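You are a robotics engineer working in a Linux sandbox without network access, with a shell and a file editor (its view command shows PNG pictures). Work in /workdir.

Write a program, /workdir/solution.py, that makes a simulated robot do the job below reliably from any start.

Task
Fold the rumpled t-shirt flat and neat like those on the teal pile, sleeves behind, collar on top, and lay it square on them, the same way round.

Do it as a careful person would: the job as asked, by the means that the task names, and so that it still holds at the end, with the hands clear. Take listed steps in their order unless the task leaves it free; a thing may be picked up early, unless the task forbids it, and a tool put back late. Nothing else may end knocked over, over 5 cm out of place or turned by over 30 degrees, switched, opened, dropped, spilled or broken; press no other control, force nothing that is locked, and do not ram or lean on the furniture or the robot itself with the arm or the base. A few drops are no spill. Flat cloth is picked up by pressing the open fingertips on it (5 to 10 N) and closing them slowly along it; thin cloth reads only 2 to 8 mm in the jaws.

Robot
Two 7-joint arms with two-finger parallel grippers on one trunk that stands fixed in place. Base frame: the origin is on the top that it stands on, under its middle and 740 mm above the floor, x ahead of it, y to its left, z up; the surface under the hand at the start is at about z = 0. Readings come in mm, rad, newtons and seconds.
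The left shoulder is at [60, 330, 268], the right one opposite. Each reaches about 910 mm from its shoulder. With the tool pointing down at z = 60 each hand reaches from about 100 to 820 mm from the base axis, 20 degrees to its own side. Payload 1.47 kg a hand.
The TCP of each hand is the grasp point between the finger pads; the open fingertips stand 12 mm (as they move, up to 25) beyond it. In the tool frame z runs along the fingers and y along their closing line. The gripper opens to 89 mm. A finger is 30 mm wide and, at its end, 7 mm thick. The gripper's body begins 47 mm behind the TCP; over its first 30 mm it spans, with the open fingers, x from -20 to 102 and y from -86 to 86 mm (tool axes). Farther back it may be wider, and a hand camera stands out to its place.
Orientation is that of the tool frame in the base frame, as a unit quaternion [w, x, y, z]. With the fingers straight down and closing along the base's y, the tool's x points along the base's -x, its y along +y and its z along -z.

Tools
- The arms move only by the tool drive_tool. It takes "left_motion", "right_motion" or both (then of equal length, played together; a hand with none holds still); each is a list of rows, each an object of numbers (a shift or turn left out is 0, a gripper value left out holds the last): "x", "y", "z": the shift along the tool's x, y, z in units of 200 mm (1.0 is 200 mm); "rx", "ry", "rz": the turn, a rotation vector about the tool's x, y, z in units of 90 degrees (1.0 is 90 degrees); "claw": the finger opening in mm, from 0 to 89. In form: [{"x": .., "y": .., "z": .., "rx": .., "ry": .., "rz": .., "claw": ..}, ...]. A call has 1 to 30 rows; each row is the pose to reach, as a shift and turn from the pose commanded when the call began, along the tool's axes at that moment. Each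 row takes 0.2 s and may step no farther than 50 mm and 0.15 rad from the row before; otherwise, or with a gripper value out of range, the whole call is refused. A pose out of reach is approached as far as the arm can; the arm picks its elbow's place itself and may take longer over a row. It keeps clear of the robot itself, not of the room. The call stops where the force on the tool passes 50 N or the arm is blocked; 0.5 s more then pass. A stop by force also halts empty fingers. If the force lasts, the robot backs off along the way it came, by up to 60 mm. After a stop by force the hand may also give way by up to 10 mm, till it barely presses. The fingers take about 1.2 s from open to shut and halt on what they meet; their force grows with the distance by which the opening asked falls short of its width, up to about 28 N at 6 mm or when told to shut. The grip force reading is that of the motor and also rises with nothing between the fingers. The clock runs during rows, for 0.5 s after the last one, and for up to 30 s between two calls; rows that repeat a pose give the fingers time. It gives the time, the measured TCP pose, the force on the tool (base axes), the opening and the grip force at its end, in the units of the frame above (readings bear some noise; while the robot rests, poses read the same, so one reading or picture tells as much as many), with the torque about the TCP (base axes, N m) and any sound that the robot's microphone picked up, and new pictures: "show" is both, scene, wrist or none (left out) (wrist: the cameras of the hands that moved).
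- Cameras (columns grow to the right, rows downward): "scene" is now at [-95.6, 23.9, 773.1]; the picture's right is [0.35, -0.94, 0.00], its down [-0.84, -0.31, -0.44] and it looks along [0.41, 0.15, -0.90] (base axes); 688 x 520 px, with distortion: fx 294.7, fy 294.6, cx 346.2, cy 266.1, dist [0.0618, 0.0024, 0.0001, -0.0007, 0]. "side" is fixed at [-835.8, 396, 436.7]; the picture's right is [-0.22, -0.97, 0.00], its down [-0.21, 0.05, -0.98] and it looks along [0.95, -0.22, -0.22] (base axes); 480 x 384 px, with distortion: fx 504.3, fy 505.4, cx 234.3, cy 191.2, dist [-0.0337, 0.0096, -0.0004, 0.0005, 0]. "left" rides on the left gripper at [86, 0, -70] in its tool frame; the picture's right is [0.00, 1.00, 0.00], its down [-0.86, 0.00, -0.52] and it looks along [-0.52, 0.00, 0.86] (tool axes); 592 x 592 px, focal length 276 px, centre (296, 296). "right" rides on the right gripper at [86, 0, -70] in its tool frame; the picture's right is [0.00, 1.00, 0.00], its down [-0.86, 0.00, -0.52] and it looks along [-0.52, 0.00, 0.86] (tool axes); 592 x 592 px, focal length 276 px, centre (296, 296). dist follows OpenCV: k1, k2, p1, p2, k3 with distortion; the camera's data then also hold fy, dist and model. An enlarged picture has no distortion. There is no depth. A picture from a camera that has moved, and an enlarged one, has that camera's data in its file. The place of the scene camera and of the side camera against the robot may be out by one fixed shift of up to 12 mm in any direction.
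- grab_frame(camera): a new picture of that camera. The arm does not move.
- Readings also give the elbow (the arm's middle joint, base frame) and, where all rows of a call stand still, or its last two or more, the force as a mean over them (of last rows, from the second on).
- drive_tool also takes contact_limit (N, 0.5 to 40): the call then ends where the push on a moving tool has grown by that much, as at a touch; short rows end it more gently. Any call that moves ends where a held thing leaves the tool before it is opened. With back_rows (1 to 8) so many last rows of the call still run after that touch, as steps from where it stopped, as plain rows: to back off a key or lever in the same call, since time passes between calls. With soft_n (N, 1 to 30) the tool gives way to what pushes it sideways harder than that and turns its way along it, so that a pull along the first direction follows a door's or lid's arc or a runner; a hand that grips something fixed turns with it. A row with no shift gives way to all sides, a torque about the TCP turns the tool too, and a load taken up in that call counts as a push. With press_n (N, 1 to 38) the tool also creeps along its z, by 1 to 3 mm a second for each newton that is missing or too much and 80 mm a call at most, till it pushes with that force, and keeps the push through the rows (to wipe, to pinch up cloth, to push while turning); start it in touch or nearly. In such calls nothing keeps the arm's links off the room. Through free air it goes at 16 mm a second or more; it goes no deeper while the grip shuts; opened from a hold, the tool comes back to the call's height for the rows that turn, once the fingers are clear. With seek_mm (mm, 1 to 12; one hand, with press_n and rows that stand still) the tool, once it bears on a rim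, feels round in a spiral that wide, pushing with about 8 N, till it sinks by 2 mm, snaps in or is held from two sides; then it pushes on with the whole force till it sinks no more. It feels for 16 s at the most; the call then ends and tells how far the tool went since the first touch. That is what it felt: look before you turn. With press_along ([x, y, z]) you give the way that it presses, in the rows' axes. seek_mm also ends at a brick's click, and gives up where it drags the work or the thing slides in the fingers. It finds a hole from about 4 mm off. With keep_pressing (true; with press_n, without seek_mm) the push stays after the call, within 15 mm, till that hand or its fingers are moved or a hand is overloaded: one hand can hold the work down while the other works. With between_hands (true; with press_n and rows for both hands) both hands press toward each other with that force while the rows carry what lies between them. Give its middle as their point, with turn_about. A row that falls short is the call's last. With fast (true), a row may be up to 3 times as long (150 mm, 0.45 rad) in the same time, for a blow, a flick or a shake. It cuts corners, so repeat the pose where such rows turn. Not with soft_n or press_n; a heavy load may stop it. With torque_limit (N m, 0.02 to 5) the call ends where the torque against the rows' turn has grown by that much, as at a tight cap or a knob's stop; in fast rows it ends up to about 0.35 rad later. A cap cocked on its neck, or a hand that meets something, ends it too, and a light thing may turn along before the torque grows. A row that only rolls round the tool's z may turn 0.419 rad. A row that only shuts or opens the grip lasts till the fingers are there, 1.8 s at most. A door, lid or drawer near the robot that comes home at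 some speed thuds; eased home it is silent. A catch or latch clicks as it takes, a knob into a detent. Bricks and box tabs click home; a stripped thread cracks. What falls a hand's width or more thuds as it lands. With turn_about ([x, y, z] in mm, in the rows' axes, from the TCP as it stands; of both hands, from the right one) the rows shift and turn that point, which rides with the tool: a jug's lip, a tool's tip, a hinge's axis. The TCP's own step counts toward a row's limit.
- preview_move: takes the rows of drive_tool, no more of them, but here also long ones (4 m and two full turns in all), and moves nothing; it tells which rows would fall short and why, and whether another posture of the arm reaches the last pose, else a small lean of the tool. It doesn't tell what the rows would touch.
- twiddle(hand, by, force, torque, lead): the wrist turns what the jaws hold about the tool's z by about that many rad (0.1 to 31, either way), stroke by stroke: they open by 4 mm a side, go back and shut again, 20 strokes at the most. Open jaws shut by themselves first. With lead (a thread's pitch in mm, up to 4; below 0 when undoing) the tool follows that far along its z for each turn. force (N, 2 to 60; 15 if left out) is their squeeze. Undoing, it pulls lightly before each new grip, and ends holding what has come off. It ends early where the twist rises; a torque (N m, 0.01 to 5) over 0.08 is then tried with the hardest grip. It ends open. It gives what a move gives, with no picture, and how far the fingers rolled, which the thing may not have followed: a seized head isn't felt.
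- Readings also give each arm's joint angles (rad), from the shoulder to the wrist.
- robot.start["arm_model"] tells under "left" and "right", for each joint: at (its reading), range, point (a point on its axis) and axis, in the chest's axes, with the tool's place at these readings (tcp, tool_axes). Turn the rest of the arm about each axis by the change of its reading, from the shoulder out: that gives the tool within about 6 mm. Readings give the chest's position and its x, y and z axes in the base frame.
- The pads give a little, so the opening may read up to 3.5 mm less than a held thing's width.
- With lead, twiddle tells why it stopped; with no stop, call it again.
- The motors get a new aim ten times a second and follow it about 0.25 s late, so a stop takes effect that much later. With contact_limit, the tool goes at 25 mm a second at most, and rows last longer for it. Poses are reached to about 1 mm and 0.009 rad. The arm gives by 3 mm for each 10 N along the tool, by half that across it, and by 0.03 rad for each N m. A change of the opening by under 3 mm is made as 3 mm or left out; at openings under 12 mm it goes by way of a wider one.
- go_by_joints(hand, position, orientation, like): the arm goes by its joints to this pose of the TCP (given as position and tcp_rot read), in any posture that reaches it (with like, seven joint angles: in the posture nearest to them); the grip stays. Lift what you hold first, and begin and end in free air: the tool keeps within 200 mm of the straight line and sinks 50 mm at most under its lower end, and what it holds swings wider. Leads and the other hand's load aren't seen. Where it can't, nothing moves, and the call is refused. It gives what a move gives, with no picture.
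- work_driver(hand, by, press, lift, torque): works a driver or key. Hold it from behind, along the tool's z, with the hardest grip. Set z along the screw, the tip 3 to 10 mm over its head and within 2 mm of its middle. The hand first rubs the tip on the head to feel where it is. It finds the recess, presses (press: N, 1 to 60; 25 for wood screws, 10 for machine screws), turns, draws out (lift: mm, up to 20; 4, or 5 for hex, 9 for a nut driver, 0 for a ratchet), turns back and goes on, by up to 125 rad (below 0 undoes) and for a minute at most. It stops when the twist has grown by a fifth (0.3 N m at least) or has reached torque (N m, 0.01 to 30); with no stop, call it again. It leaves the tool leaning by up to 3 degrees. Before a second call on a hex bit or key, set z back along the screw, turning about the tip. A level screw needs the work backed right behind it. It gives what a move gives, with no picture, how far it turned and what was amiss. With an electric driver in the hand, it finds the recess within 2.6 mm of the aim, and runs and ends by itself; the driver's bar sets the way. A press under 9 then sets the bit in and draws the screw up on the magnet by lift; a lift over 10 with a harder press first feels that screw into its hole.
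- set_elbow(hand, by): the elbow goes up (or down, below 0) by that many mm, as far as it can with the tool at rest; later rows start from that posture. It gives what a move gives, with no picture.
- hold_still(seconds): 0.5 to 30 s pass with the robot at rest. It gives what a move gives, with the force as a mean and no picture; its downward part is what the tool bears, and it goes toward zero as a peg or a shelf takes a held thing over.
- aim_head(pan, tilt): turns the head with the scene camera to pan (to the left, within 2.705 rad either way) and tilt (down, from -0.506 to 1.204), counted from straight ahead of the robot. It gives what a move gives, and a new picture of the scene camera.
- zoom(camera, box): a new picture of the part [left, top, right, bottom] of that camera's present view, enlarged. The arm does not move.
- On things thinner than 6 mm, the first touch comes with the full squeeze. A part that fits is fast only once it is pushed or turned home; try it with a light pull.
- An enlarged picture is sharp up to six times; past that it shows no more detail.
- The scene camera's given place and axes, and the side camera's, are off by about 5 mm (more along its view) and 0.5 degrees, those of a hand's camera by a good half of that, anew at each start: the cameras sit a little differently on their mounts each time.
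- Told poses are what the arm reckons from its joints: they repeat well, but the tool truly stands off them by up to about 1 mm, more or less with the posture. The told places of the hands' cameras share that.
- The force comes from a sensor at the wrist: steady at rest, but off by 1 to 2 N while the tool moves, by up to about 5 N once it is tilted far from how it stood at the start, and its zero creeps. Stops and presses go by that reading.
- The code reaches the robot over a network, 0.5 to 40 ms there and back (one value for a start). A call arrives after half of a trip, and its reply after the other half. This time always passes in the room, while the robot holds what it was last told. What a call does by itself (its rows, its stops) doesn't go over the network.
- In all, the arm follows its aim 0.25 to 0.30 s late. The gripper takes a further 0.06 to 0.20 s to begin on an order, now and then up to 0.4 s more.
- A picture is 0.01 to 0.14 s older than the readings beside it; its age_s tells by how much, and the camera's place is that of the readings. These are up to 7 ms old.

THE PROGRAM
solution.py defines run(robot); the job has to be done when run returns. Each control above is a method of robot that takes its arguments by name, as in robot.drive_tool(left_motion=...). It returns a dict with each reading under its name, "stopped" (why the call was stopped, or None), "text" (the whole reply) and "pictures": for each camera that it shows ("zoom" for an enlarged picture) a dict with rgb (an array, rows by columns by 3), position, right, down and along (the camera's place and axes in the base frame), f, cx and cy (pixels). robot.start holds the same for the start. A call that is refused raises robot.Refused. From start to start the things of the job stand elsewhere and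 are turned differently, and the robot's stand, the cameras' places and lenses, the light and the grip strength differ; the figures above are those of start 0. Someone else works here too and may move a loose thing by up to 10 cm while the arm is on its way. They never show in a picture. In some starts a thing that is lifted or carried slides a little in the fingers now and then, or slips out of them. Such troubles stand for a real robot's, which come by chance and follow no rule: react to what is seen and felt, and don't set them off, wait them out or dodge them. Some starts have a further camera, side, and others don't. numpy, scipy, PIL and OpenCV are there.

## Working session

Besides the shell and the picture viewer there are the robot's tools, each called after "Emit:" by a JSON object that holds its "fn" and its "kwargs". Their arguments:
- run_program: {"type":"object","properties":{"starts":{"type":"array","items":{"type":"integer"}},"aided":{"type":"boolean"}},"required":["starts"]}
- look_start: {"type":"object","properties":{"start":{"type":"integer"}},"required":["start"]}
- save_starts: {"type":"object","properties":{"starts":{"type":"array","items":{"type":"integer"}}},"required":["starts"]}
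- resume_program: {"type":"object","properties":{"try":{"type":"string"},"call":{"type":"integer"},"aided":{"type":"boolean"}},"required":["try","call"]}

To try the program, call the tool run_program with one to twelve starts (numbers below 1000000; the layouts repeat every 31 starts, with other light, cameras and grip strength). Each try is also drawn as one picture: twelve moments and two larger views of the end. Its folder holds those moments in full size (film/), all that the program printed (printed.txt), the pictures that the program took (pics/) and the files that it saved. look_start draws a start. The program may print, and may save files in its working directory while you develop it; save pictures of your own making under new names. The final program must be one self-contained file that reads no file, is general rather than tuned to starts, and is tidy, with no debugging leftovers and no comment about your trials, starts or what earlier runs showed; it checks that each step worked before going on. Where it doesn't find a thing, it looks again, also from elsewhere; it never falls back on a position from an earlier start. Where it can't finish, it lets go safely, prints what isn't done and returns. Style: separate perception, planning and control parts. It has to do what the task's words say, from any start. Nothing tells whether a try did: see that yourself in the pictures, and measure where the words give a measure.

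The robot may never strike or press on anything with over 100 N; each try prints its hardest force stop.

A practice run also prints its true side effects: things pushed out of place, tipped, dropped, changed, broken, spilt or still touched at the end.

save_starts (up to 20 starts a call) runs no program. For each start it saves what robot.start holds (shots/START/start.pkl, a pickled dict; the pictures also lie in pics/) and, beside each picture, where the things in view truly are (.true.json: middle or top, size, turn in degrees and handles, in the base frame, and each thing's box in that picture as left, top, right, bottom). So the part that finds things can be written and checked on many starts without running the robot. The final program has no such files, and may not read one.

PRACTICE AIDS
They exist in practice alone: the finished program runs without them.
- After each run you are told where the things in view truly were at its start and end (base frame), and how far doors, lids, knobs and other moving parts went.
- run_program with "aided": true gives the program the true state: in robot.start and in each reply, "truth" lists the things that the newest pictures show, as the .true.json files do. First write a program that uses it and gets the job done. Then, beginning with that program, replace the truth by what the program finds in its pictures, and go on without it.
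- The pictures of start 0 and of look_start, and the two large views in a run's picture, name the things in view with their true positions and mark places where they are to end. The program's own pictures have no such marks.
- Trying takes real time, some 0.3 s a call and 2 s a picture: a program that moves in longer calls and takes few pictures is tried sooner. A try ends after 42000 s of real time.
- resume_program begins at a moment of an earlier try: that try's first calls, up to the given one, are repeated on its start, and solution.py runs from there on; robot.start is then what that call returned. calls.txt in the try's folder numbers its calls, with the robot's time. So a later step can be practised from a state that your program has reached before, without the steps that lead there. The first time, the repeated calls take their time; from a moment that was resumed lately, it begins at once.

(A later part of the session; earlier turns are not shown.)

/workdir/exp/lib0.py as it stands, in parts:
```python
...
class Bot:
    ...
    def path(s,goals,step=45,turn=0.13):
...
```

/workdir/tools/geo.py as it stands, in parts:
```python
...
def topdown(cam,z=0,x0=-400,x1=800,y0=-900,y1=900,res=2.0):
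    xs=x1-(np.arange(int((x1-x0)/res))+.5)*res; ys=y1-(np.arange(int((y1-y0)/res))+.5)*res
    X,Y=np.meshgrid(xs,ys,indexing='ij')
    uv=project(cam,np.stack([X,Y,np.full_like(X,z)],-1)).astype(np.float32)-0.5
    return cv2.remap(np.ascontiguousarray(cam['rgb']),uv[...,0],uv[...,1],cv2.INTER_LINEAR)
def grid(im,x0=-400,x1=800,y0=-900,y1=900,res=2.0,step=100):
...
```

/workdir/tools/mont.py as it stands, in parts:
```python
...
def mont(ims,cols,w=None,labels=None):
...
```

View /workdir/view/a.png

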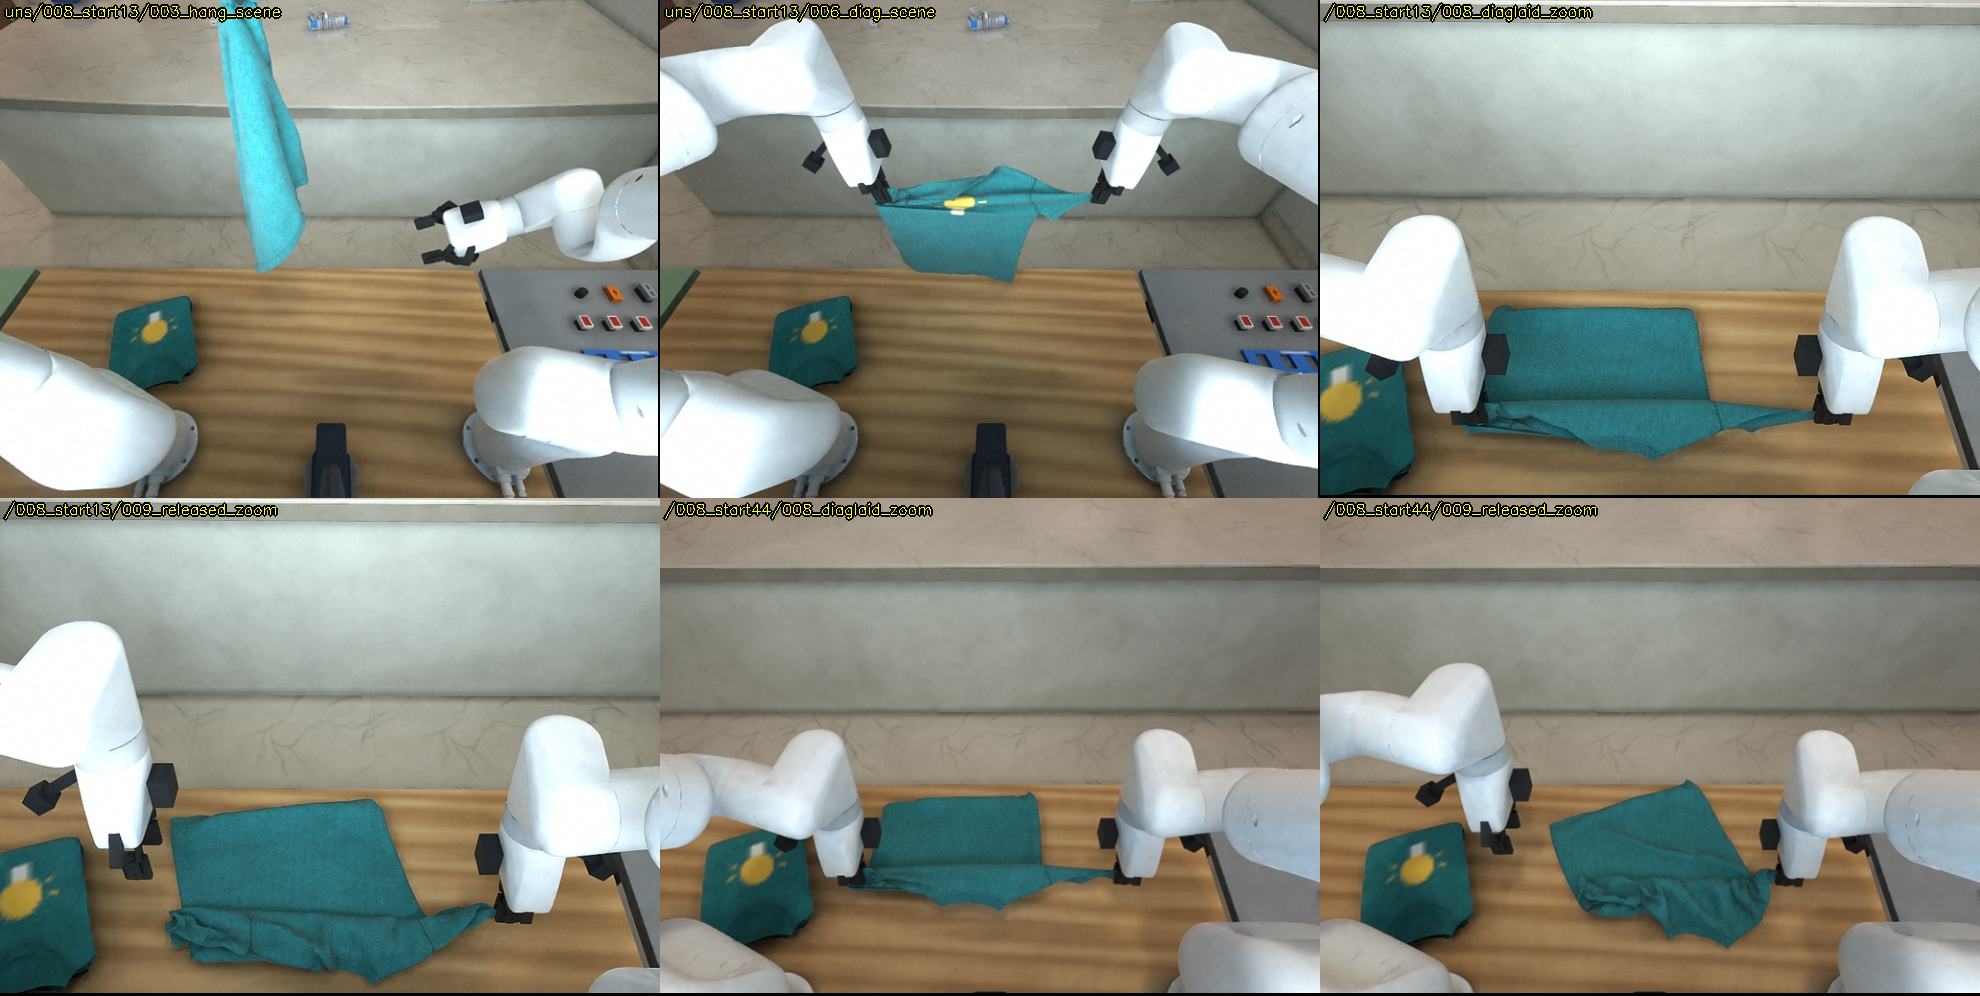

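View /workdir/view/b.png

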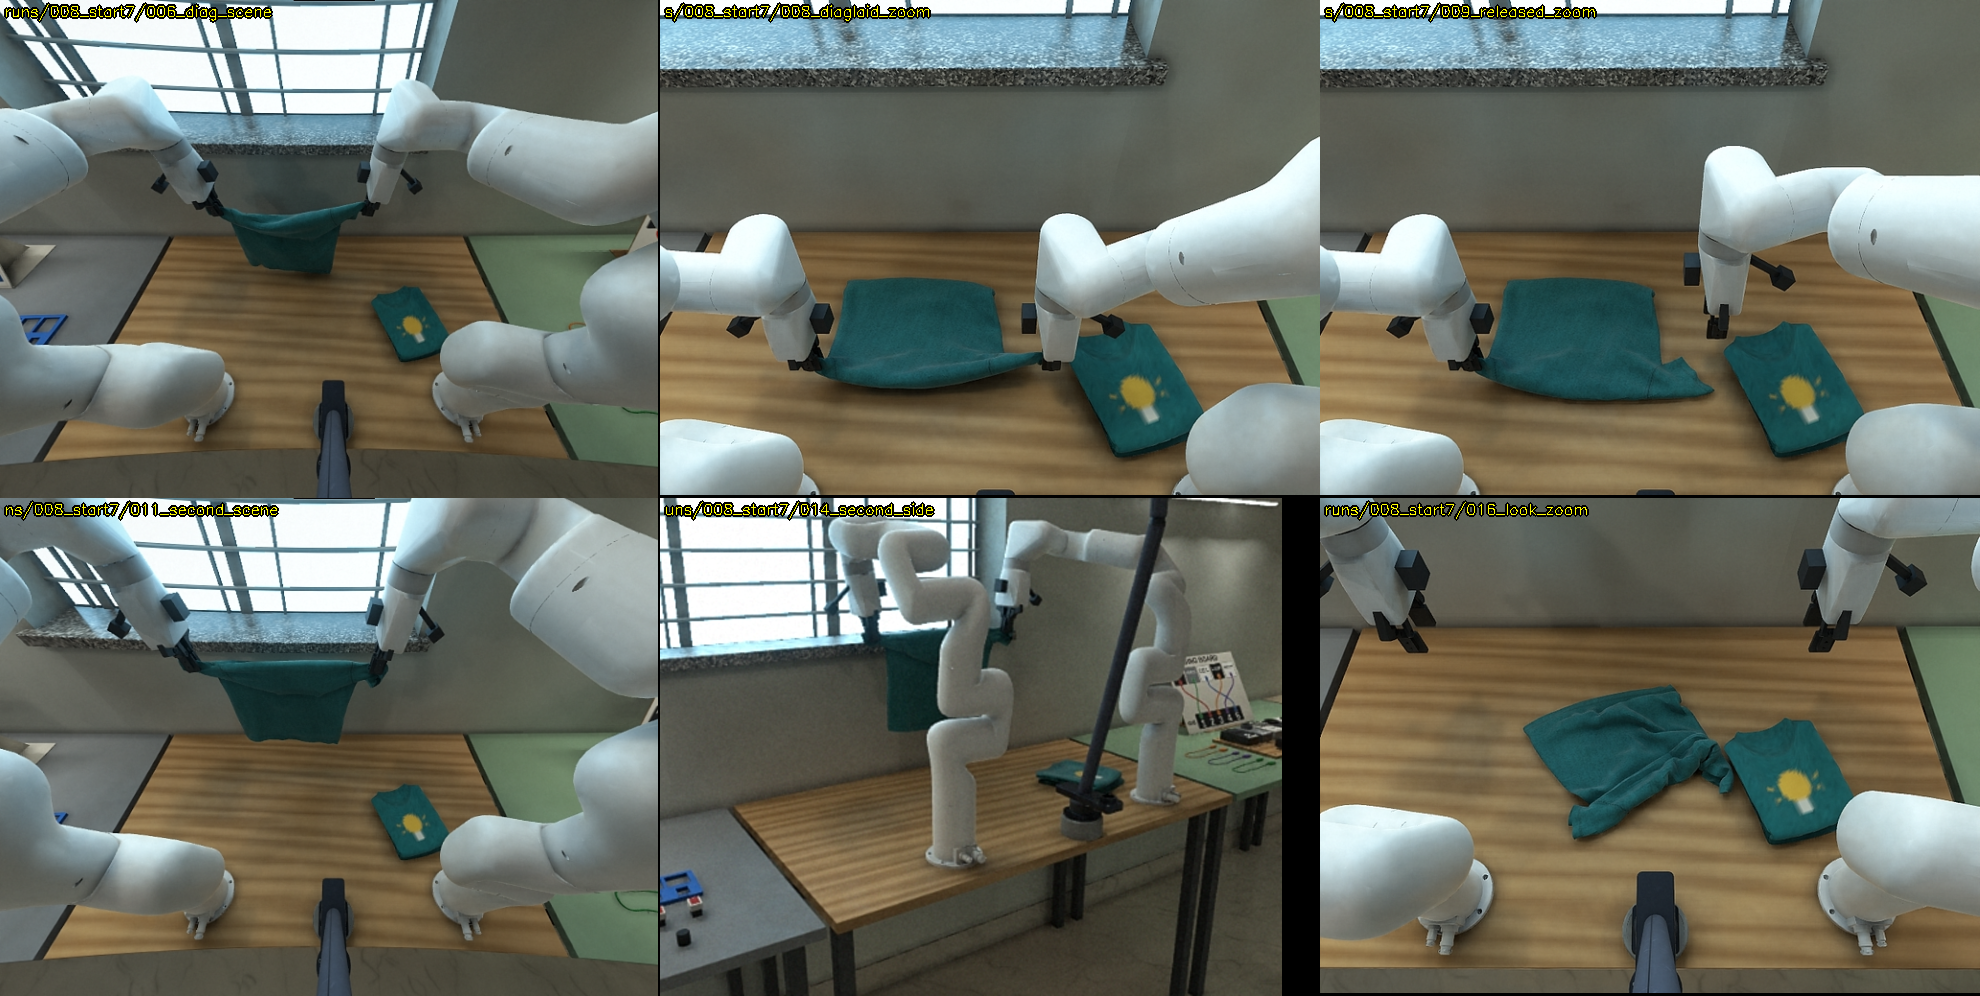

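```bash
cd /workdir; cat tools/geo.py; cat tools/mont.py; ls runs/007_start44 | head -40; cat runs/007_start44/log.txt | cut -c1-200; cat runs/007_start42/log.txt | cut -c1-200
```

```text
import numpy as np,cv2,pickle,json
def project(cam,P):
    P=np.asarray(P,float)-np.asarray(cam['position'])
    x=P@np.asarray(cam['right']);y=P@np.asarray(cam['down']);z=P@np.asarray(cam['along'])
    zz=np.maximum(z,1e-3)
    x=x/zz;y=y/zz
    d=cam.get('dist')
    if d is not None:
        r2=np.minimum(x*x+y*y,50);k=1+d[0]*r2+d[1]*r2*r2+d[4]*r2**3
        x,y=x*k+2*d[2]*x*y+d[3]*(r2+2*x*x),y*k+d[2]*(r2+2*y*y)+2*d[3]*x*y
    u=cam['f']*x+cam['cx'];v=cam.get('fy',cam['f'])*y+cam['cy']
    u=np.where(z>1,u,-1e4);v=np.where(z>1,v,-1e4)
    return np.stack([u,v],-1)
def topdown(cam,z=0,x0=-400,x1=800,y0=-900,y1=900,res=2.0):
    xs=x1-(np.arange(int((x1-x0)/res))+.5)*res; ys=y1-(np.arange(int((y1-y0)/res))+.5)*res
    X,Y=np.meshgrid(xs,ys,indexing='ij')
    uv=project(cam,np.stack([X,Y,np.full_like(X,z)],-1)).astype(np.float32)-0.5
    return cv2.remap(np.ascontiguousarray(cam['rgb']),uv[...,0],uv[...,1],cv2.INTER_LINEAR)
def grid(im,x0=-400,x1=800,y0=-900,y1=900,res=2.0,step=100):
    im=im.copy()
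    for x in range(int(np.ceil(x0/step))*step,x1+1,step):
        r=int((x1-x)/res); im[max(r,0):r+1]=im[max(r,0):r+1]//2+(127 if x%500==0 else 60)
        cv2.putText(im,str(x),(2,r-2),0,0.35,(255,255,0),1)
    for y in range(int(np.ceil(y0/step))*step,y1+1,step):
        c=int((y1-y)/res); im[:,max(c,0):c+1]=im[:,max(c,0):c+1]//2+(127 if y%500==0 else 60)
        cv2.putText(im,str(y),(c+2,im.shape[0]-4),0,0.35,(255,255,0),1)
    return im
def loadpic(png):
    c=json.load(open(png[:-4]+'.json')); c['rgb']=cv2.imread(png)[...,::-1].copy(); return c
import sys,cv2,numpy as np
def mont(ims,cols,w=None,labels=None):
    if w is None: w=ims[0].shape[1]
    h=int(w*ims[0].shape[0]/ims[0].shape[1])
    out=np.zeros((((len(ims)+cols-1)//cols)*h,cols*w,3),np.uint8)
    for i,im in enumerate(ims):
        s=min(w/im.shape[1],h/im.shape[0])
        r=cv2.resize(im,(int(im.shape[1]*s),int(im.shape[0]*s)),interpolation=cv2.INTER_AREA if s<1 else cv2.INTER_CUBIC)
        if r.ndim==2: r=cv2.cvtColor(r,cv2.COLOR_GRAY2BGR)
        if labels: 
            cv2.putText(r,str(labels[i]),(4,16),0,0.5,(0,0,0),3);cv2.putText(r,str(labels[i]),(4,16),0,0.5,(0,255,255),1)
        y,x=(i//cols)*h,(i%cols)*w
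        out[y:y+r.shape[0],x:x+r.shape[1]]=r
    return out
if __name__=='__main__':
    out,cols,w=sys.argv[1],int(sys.argv[2]),int(sys.argv[3])
    fs=sys.argv[4:]
    cv2.imwrite(out,mont([cv2.imread(f) for f in fs],cols,w,['/'.join(f.split('/')[-3:]).replace('/pics','')[-34:-4] for f in fs]))
001_hang_scene.pkl
001_hang_scene.png
002_hang_right.pkl
002_hang_right.png
003_hang_left.pkl
003_hang_left.png
004_precatch_right.pkl
004_precatch_right.png
005_caught_right.pkl
005_caught_right.png
006_level_scene.pkl
006_level_scene.png
007_hang_scene.pkl
007_hang_scene.png
008_hang_left.pkl
008_hang_left.png
009_hang_right.pkl
009_hang_right.png
010_precatch_left.pkl
010_precatch_left.png
011_caught_left.pkl
011_caught_left.png
012_level_scene.pkl
012_level_scene.png
013_level_left.pkl
013_level_left.png
014_level_right.pkl
014_level_right.png
015_spread_scene.pkl
015_spread_scene.png
016_spread_left.pkl
016_spread_left.png
017_spread_right.pkl
017_spread_right.png
018_spread_side.pkl
018_spread_side.png
calls.txt
film
film.png
log.txt
   truth {'centre': [269.0, 97.0, 26.0], 'corners': [[148.0, 154.0, 7.0], [270.0, -17.0, 8.0], [386.0, 97.0, 5.0], [305.0, 191.0, 31.0]], 'top_z': 73.0, 'own_corners': [[250.0, 98.0, 1.0], [300.0, 54.
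[ready] t=8.4 real=27 L[288.8, 97.2, 159.9] o88.8 F[-0.3, 0.1, 0.0] R[330.5, -299.9, 300.2] o88.8 F[1.9, 2.0, 0.0]
[shut] t=11.7 real=207 L[308.5, 146.8, 45.6] o5.3 F[-0.4, 0.0, 0.7] R[330.5, -299.9, 300.2] o88.8 F[1.9, 1.9, 0.2]
[lift] t=14.4 real=372 L[330.4, 1.2, 519.5] o5.3 F[0.2, -0.4, -1.6] R[330.5, -299.9, 300.2] o88.8 F[1.8, 2.0, 0.2]
   T [[297.0, -27.0, 334.0], [361.0, -16.0, 334.0], [327.0, -59.0, 252.0], [267.0, -42.0, 269.0]] neck [413.0, -106.0, 357.0] open 0.15 top 511.0
lowest 2 [327. -59. 252.]
[caught] t=22.8 real=759 L[330.3, 1.4, 519.4] o5.3 F[0.1, 0.0, -1.1] R[327.2, -54.4, 262.3] o2.4 F[1.8, 2.0, 0.3]
   T [[297.0, -21.0, 334.0], [361.0, -11.0, 333.0], [328.0, -56.0, 252.0], [258.0, -31.0, 271.0]] neck [413.0, -100.0, 354.0] open 0.15 top 510.0
[level] t=24.3 real=835 L[329.5, 104.9, 431.1] o5.3 F[-0.1, -0.1, -0.9] R[330.2, -105.6, 431.5] o2.4 F[1.1, 1.6, 0.1]
   T [[300.0, 54.0, 248.0], [360.0, 75.0, 249.0], [330.0, -111.0, 422.0], [304.0, -119.0, 341.0]] neck [383.0, -85.0, 356.0] open 0.17 top 467.0
[released] t=26.3 real=908 L[329.8, 104.9, 430.9] o79.7 F[-0.1, 0.0, -0.6] R[330.2, -105.1, 431.1] o2.4 F[1.2, 1.7, -0.4]
[hung] t=29.1 real=998 L[330.4, 260.1, 161.0] o79.7 F[0.0, 0.2, -0.6] R[330.6, -29.9, 700.5] o2.4 F[1.3, 1.4, -0.5]
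   T [[308.0, -1.0, 252.0], [266.0, -1.0, 404.0], [330.0, -36.0, 691.0], [347.0, -6.0, 303.0]] neck [413.0, -41.0, 544.0] open 0.1 top 734.0
lowest 0 [308.  -1. 252.]
[caught] t=38.6 real=1294 L[308.3, -3.8, 261.3] o3.1 F[0.2, -0.3, -0.4] R[330.7, -30.1, 700.2] o2.4 F[0.9, 1.3, -0.5]
   T [[309.0, -24.0, 258.0], [267.0, -7.0, 404.0], [330.0, -36.0, 691.0], [350.0, -8.0, 302.0]] neck [411.0, -48.0, 544.0] open 0.1 top 734.0
[level] t=40.8 real=1360 L[328.0, 177.1, 519.6] o3.1 F[-0.2, 0.0, -1.0] R[328.9, -177.3, 521.2] o2.4 F[1.3, 1.7, 0.2]
   T [[329.0, 159.0, 510.0], [294.0, 72.0, 322.0], [329.0, -183.0, 512.0], [357.0, 136.0, 268.0]] neck [358.0, -104.0, 355.0] open 0.21 top 556.0
[spread] t=42.6 real=1414 L[380.6, 249.5, 481.5] o3.1 F[0.0, -0.5, -1.0] R[380.5, -249.9, 481.0] o2.4 F[0.5, 1.3, 0.1]
   T [[381.0, 238.0, 464.0], [379.0, 46.0, 308.0], [381.0, -259.0, 475.0], [414.0, 126.0, 241.0]] neck [392.0, -118.0, 320.0] open 0.17 top 510.0
   truth {'centre': [319.0, 130.0, 26.0], 'corners': [[236.0, 237.0, 7.0], [267.0, 28.0, 8.0], [422.0, 76.0, 5.0], [394.0, 197.0, 31.0]], 'top_z': 73.0, 'own_corners': [[302.0, 140.0, 1.0], [326.0, 77
[ready] t=8.0 real=24 L[339.1, 129.6, 160.5] o88.8 F[0.0, 0.2, 0.2] R[330.4, -300.0, 300.0] o88.8 F[-0.6, 0.1, -1.1]
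[shut] t=11.5 real=235 L[358.8, 180.4, 44.9] o6.4 F[-0.4, -0.2, 1.6] R[330.4, -300.0, 300.0] o88.8 F[-0.5, -0.2, -1.0]
[lift] t=14.2 real=412 L[330.4, -0.4, 520.0] o6.4 F[0.0, -0.2, -0.5] R[330.4, -299.9, 300.1] o88.8 F[-0.6, -0.3, -0.9]
   T [[323.0, -23.0, 322.0], [346.0, -40.0, 322.0], [341.0, -64.0, 265.0], [279.0, -37.0, 285.0]] neck [338.0, -135.0, 364.0] open 0.13 top 524.0
lowest 2 [341. -64. 265.]
[caught] t=22.4 real=828 L[330.4, 0.1, 519.8] o6.4 F[0.0, -0.3, -0.7] R[341.0, -60.0, 274.2] o2.8 F[-0.8, -0.4, -1.1]
   T [[323.0, -10.0, 321.0], [348.0, -21.0, 322.0], [341.0, -45.0, 263.0], [273.0, -31.0, 285.0]] neck [334.0, -110.0, 352.0] open 0.13 top 523.0
[level] t=23.8 real=907 L[329.6, 101.1, 437.1] o6.4 F[-0.3, -0.3, 0.4] R[330.3, -102.7, 436.6] o2.8 F[-0.4, -0.1, -1.2]
   T [[324.0, 68.0, 238.0], [356.0, 15.0, 255.0], [331.0, -93.0, 421.0], [312.0, -97.0, 322.0]] neck [310.0, -63.0, 471.0] open 0.15 top 482.0
[released] t=25.6 real=985 L[329.7, 101.0, 436.9] o80.0 F[-0.1, 0.0, 0.3] R[330.3, -102.3, 437.1] o2.8 F[-0.7, -0.1, -1.4]
[hung] t=27.7 real=1055 L[330.6, 260.1, 159.9] o80.0 F[-0.3, 0.1, 0.5] R[331.4, -29.6, 700.6] o2.8 F[-0.5, -0.1, -1.3]
   T [[308.0, -3.0, 236.0], [366.0, -19.0, 396.0], [332.0, -20.0, 685.0], [339.0, 37.0, 300.0]] neck [268.0, 16.0, 546.0] open 0.09 top 730.0
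lowest 0 [308.  -3. 236.]
[caught] t=33.4 real=1227 L[307.7, -6.3, 244.8] o2.8 F[-0.4, 0.4, 0.2] R[331.2, -29.6, 700.4] o2.8 F[-0.8, -0.3, -1.4]
   T [[308.0, -19.0, 233.0], [362.0, -34.0, 396.0], [332.0, -20.0, 685.0], [348.0, 21.0, 300.0]] neck [270.0, 18.0, 545.0] open 0.09 top 730.0
[level] t=35.6 real=1305 L[331.8, 183.2, 512.7] o2.8 F[-0.1, -0.2, 0.1] R[330.0, -183.2, 512.4] o2.8 F[-0.6, -0.2, -0.9]
   T [[332.0, 175.0, 498.0], [350.0, 59.0, 293.0], [330.0, -173.0, 497.0], [376.0, 174.0, 345.0]] neck [308.0, -5.0, 453.0] open 0.23 top 546.0
[spread] t=37.9 real=1371 L[380.0, 249.4, 480.2] o2.8 F[-0.4, -0.4, -0.3] R[380.0, -249.9, 479.6] o2.8 F[-0.5, 0.3, -0.7]
   T [[380.0, 248.0, 463.0], [380.0, 42.0, 286.0], [381.0, -247.0, 461.0], [400.0, 112.0, 225.0]] neck [396.0, -130.0, 319.0] open 0.16 top 508.0
```

```bash
cd /workdir; cat > /tmp/td.py <<'E'
import sys,pickle; sys.path.insert(0,'/workdir/tools')
from geo import *; from mont import mont
ims=[]
for f in ['008_start7/009_released_zoom','008_start38/009_released_zoom','008_start13/009_released_zoom','008_start7/016_look_zoom','008_start73/008_diaglaid_zoom','008_start7/028_look_zoom']:
    p,l=pickle.load(open(f'runs/{f}.pkl','rb'))
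    k=dict(x0=100,x1=600,y0=-300,y1=400,res=1.0)
    ims.append(grid(topdown(p,4,**k),step=50,**k)[...,::-1])
cv2.imwrite('view/a.png',mont(ims,3,660))
E
python /tmp/td.py; python tools/mont.py view/b.png 4 500 runs/007_start44/015*png runs/007_start42/015*png runs/007_start44/016*png runs/007_start44/017*png runs/008_start7/017*png runs/008_start7/018*png runs/008_start7/025*png runs/008_start7/026*png
```

```text
(no output)
```

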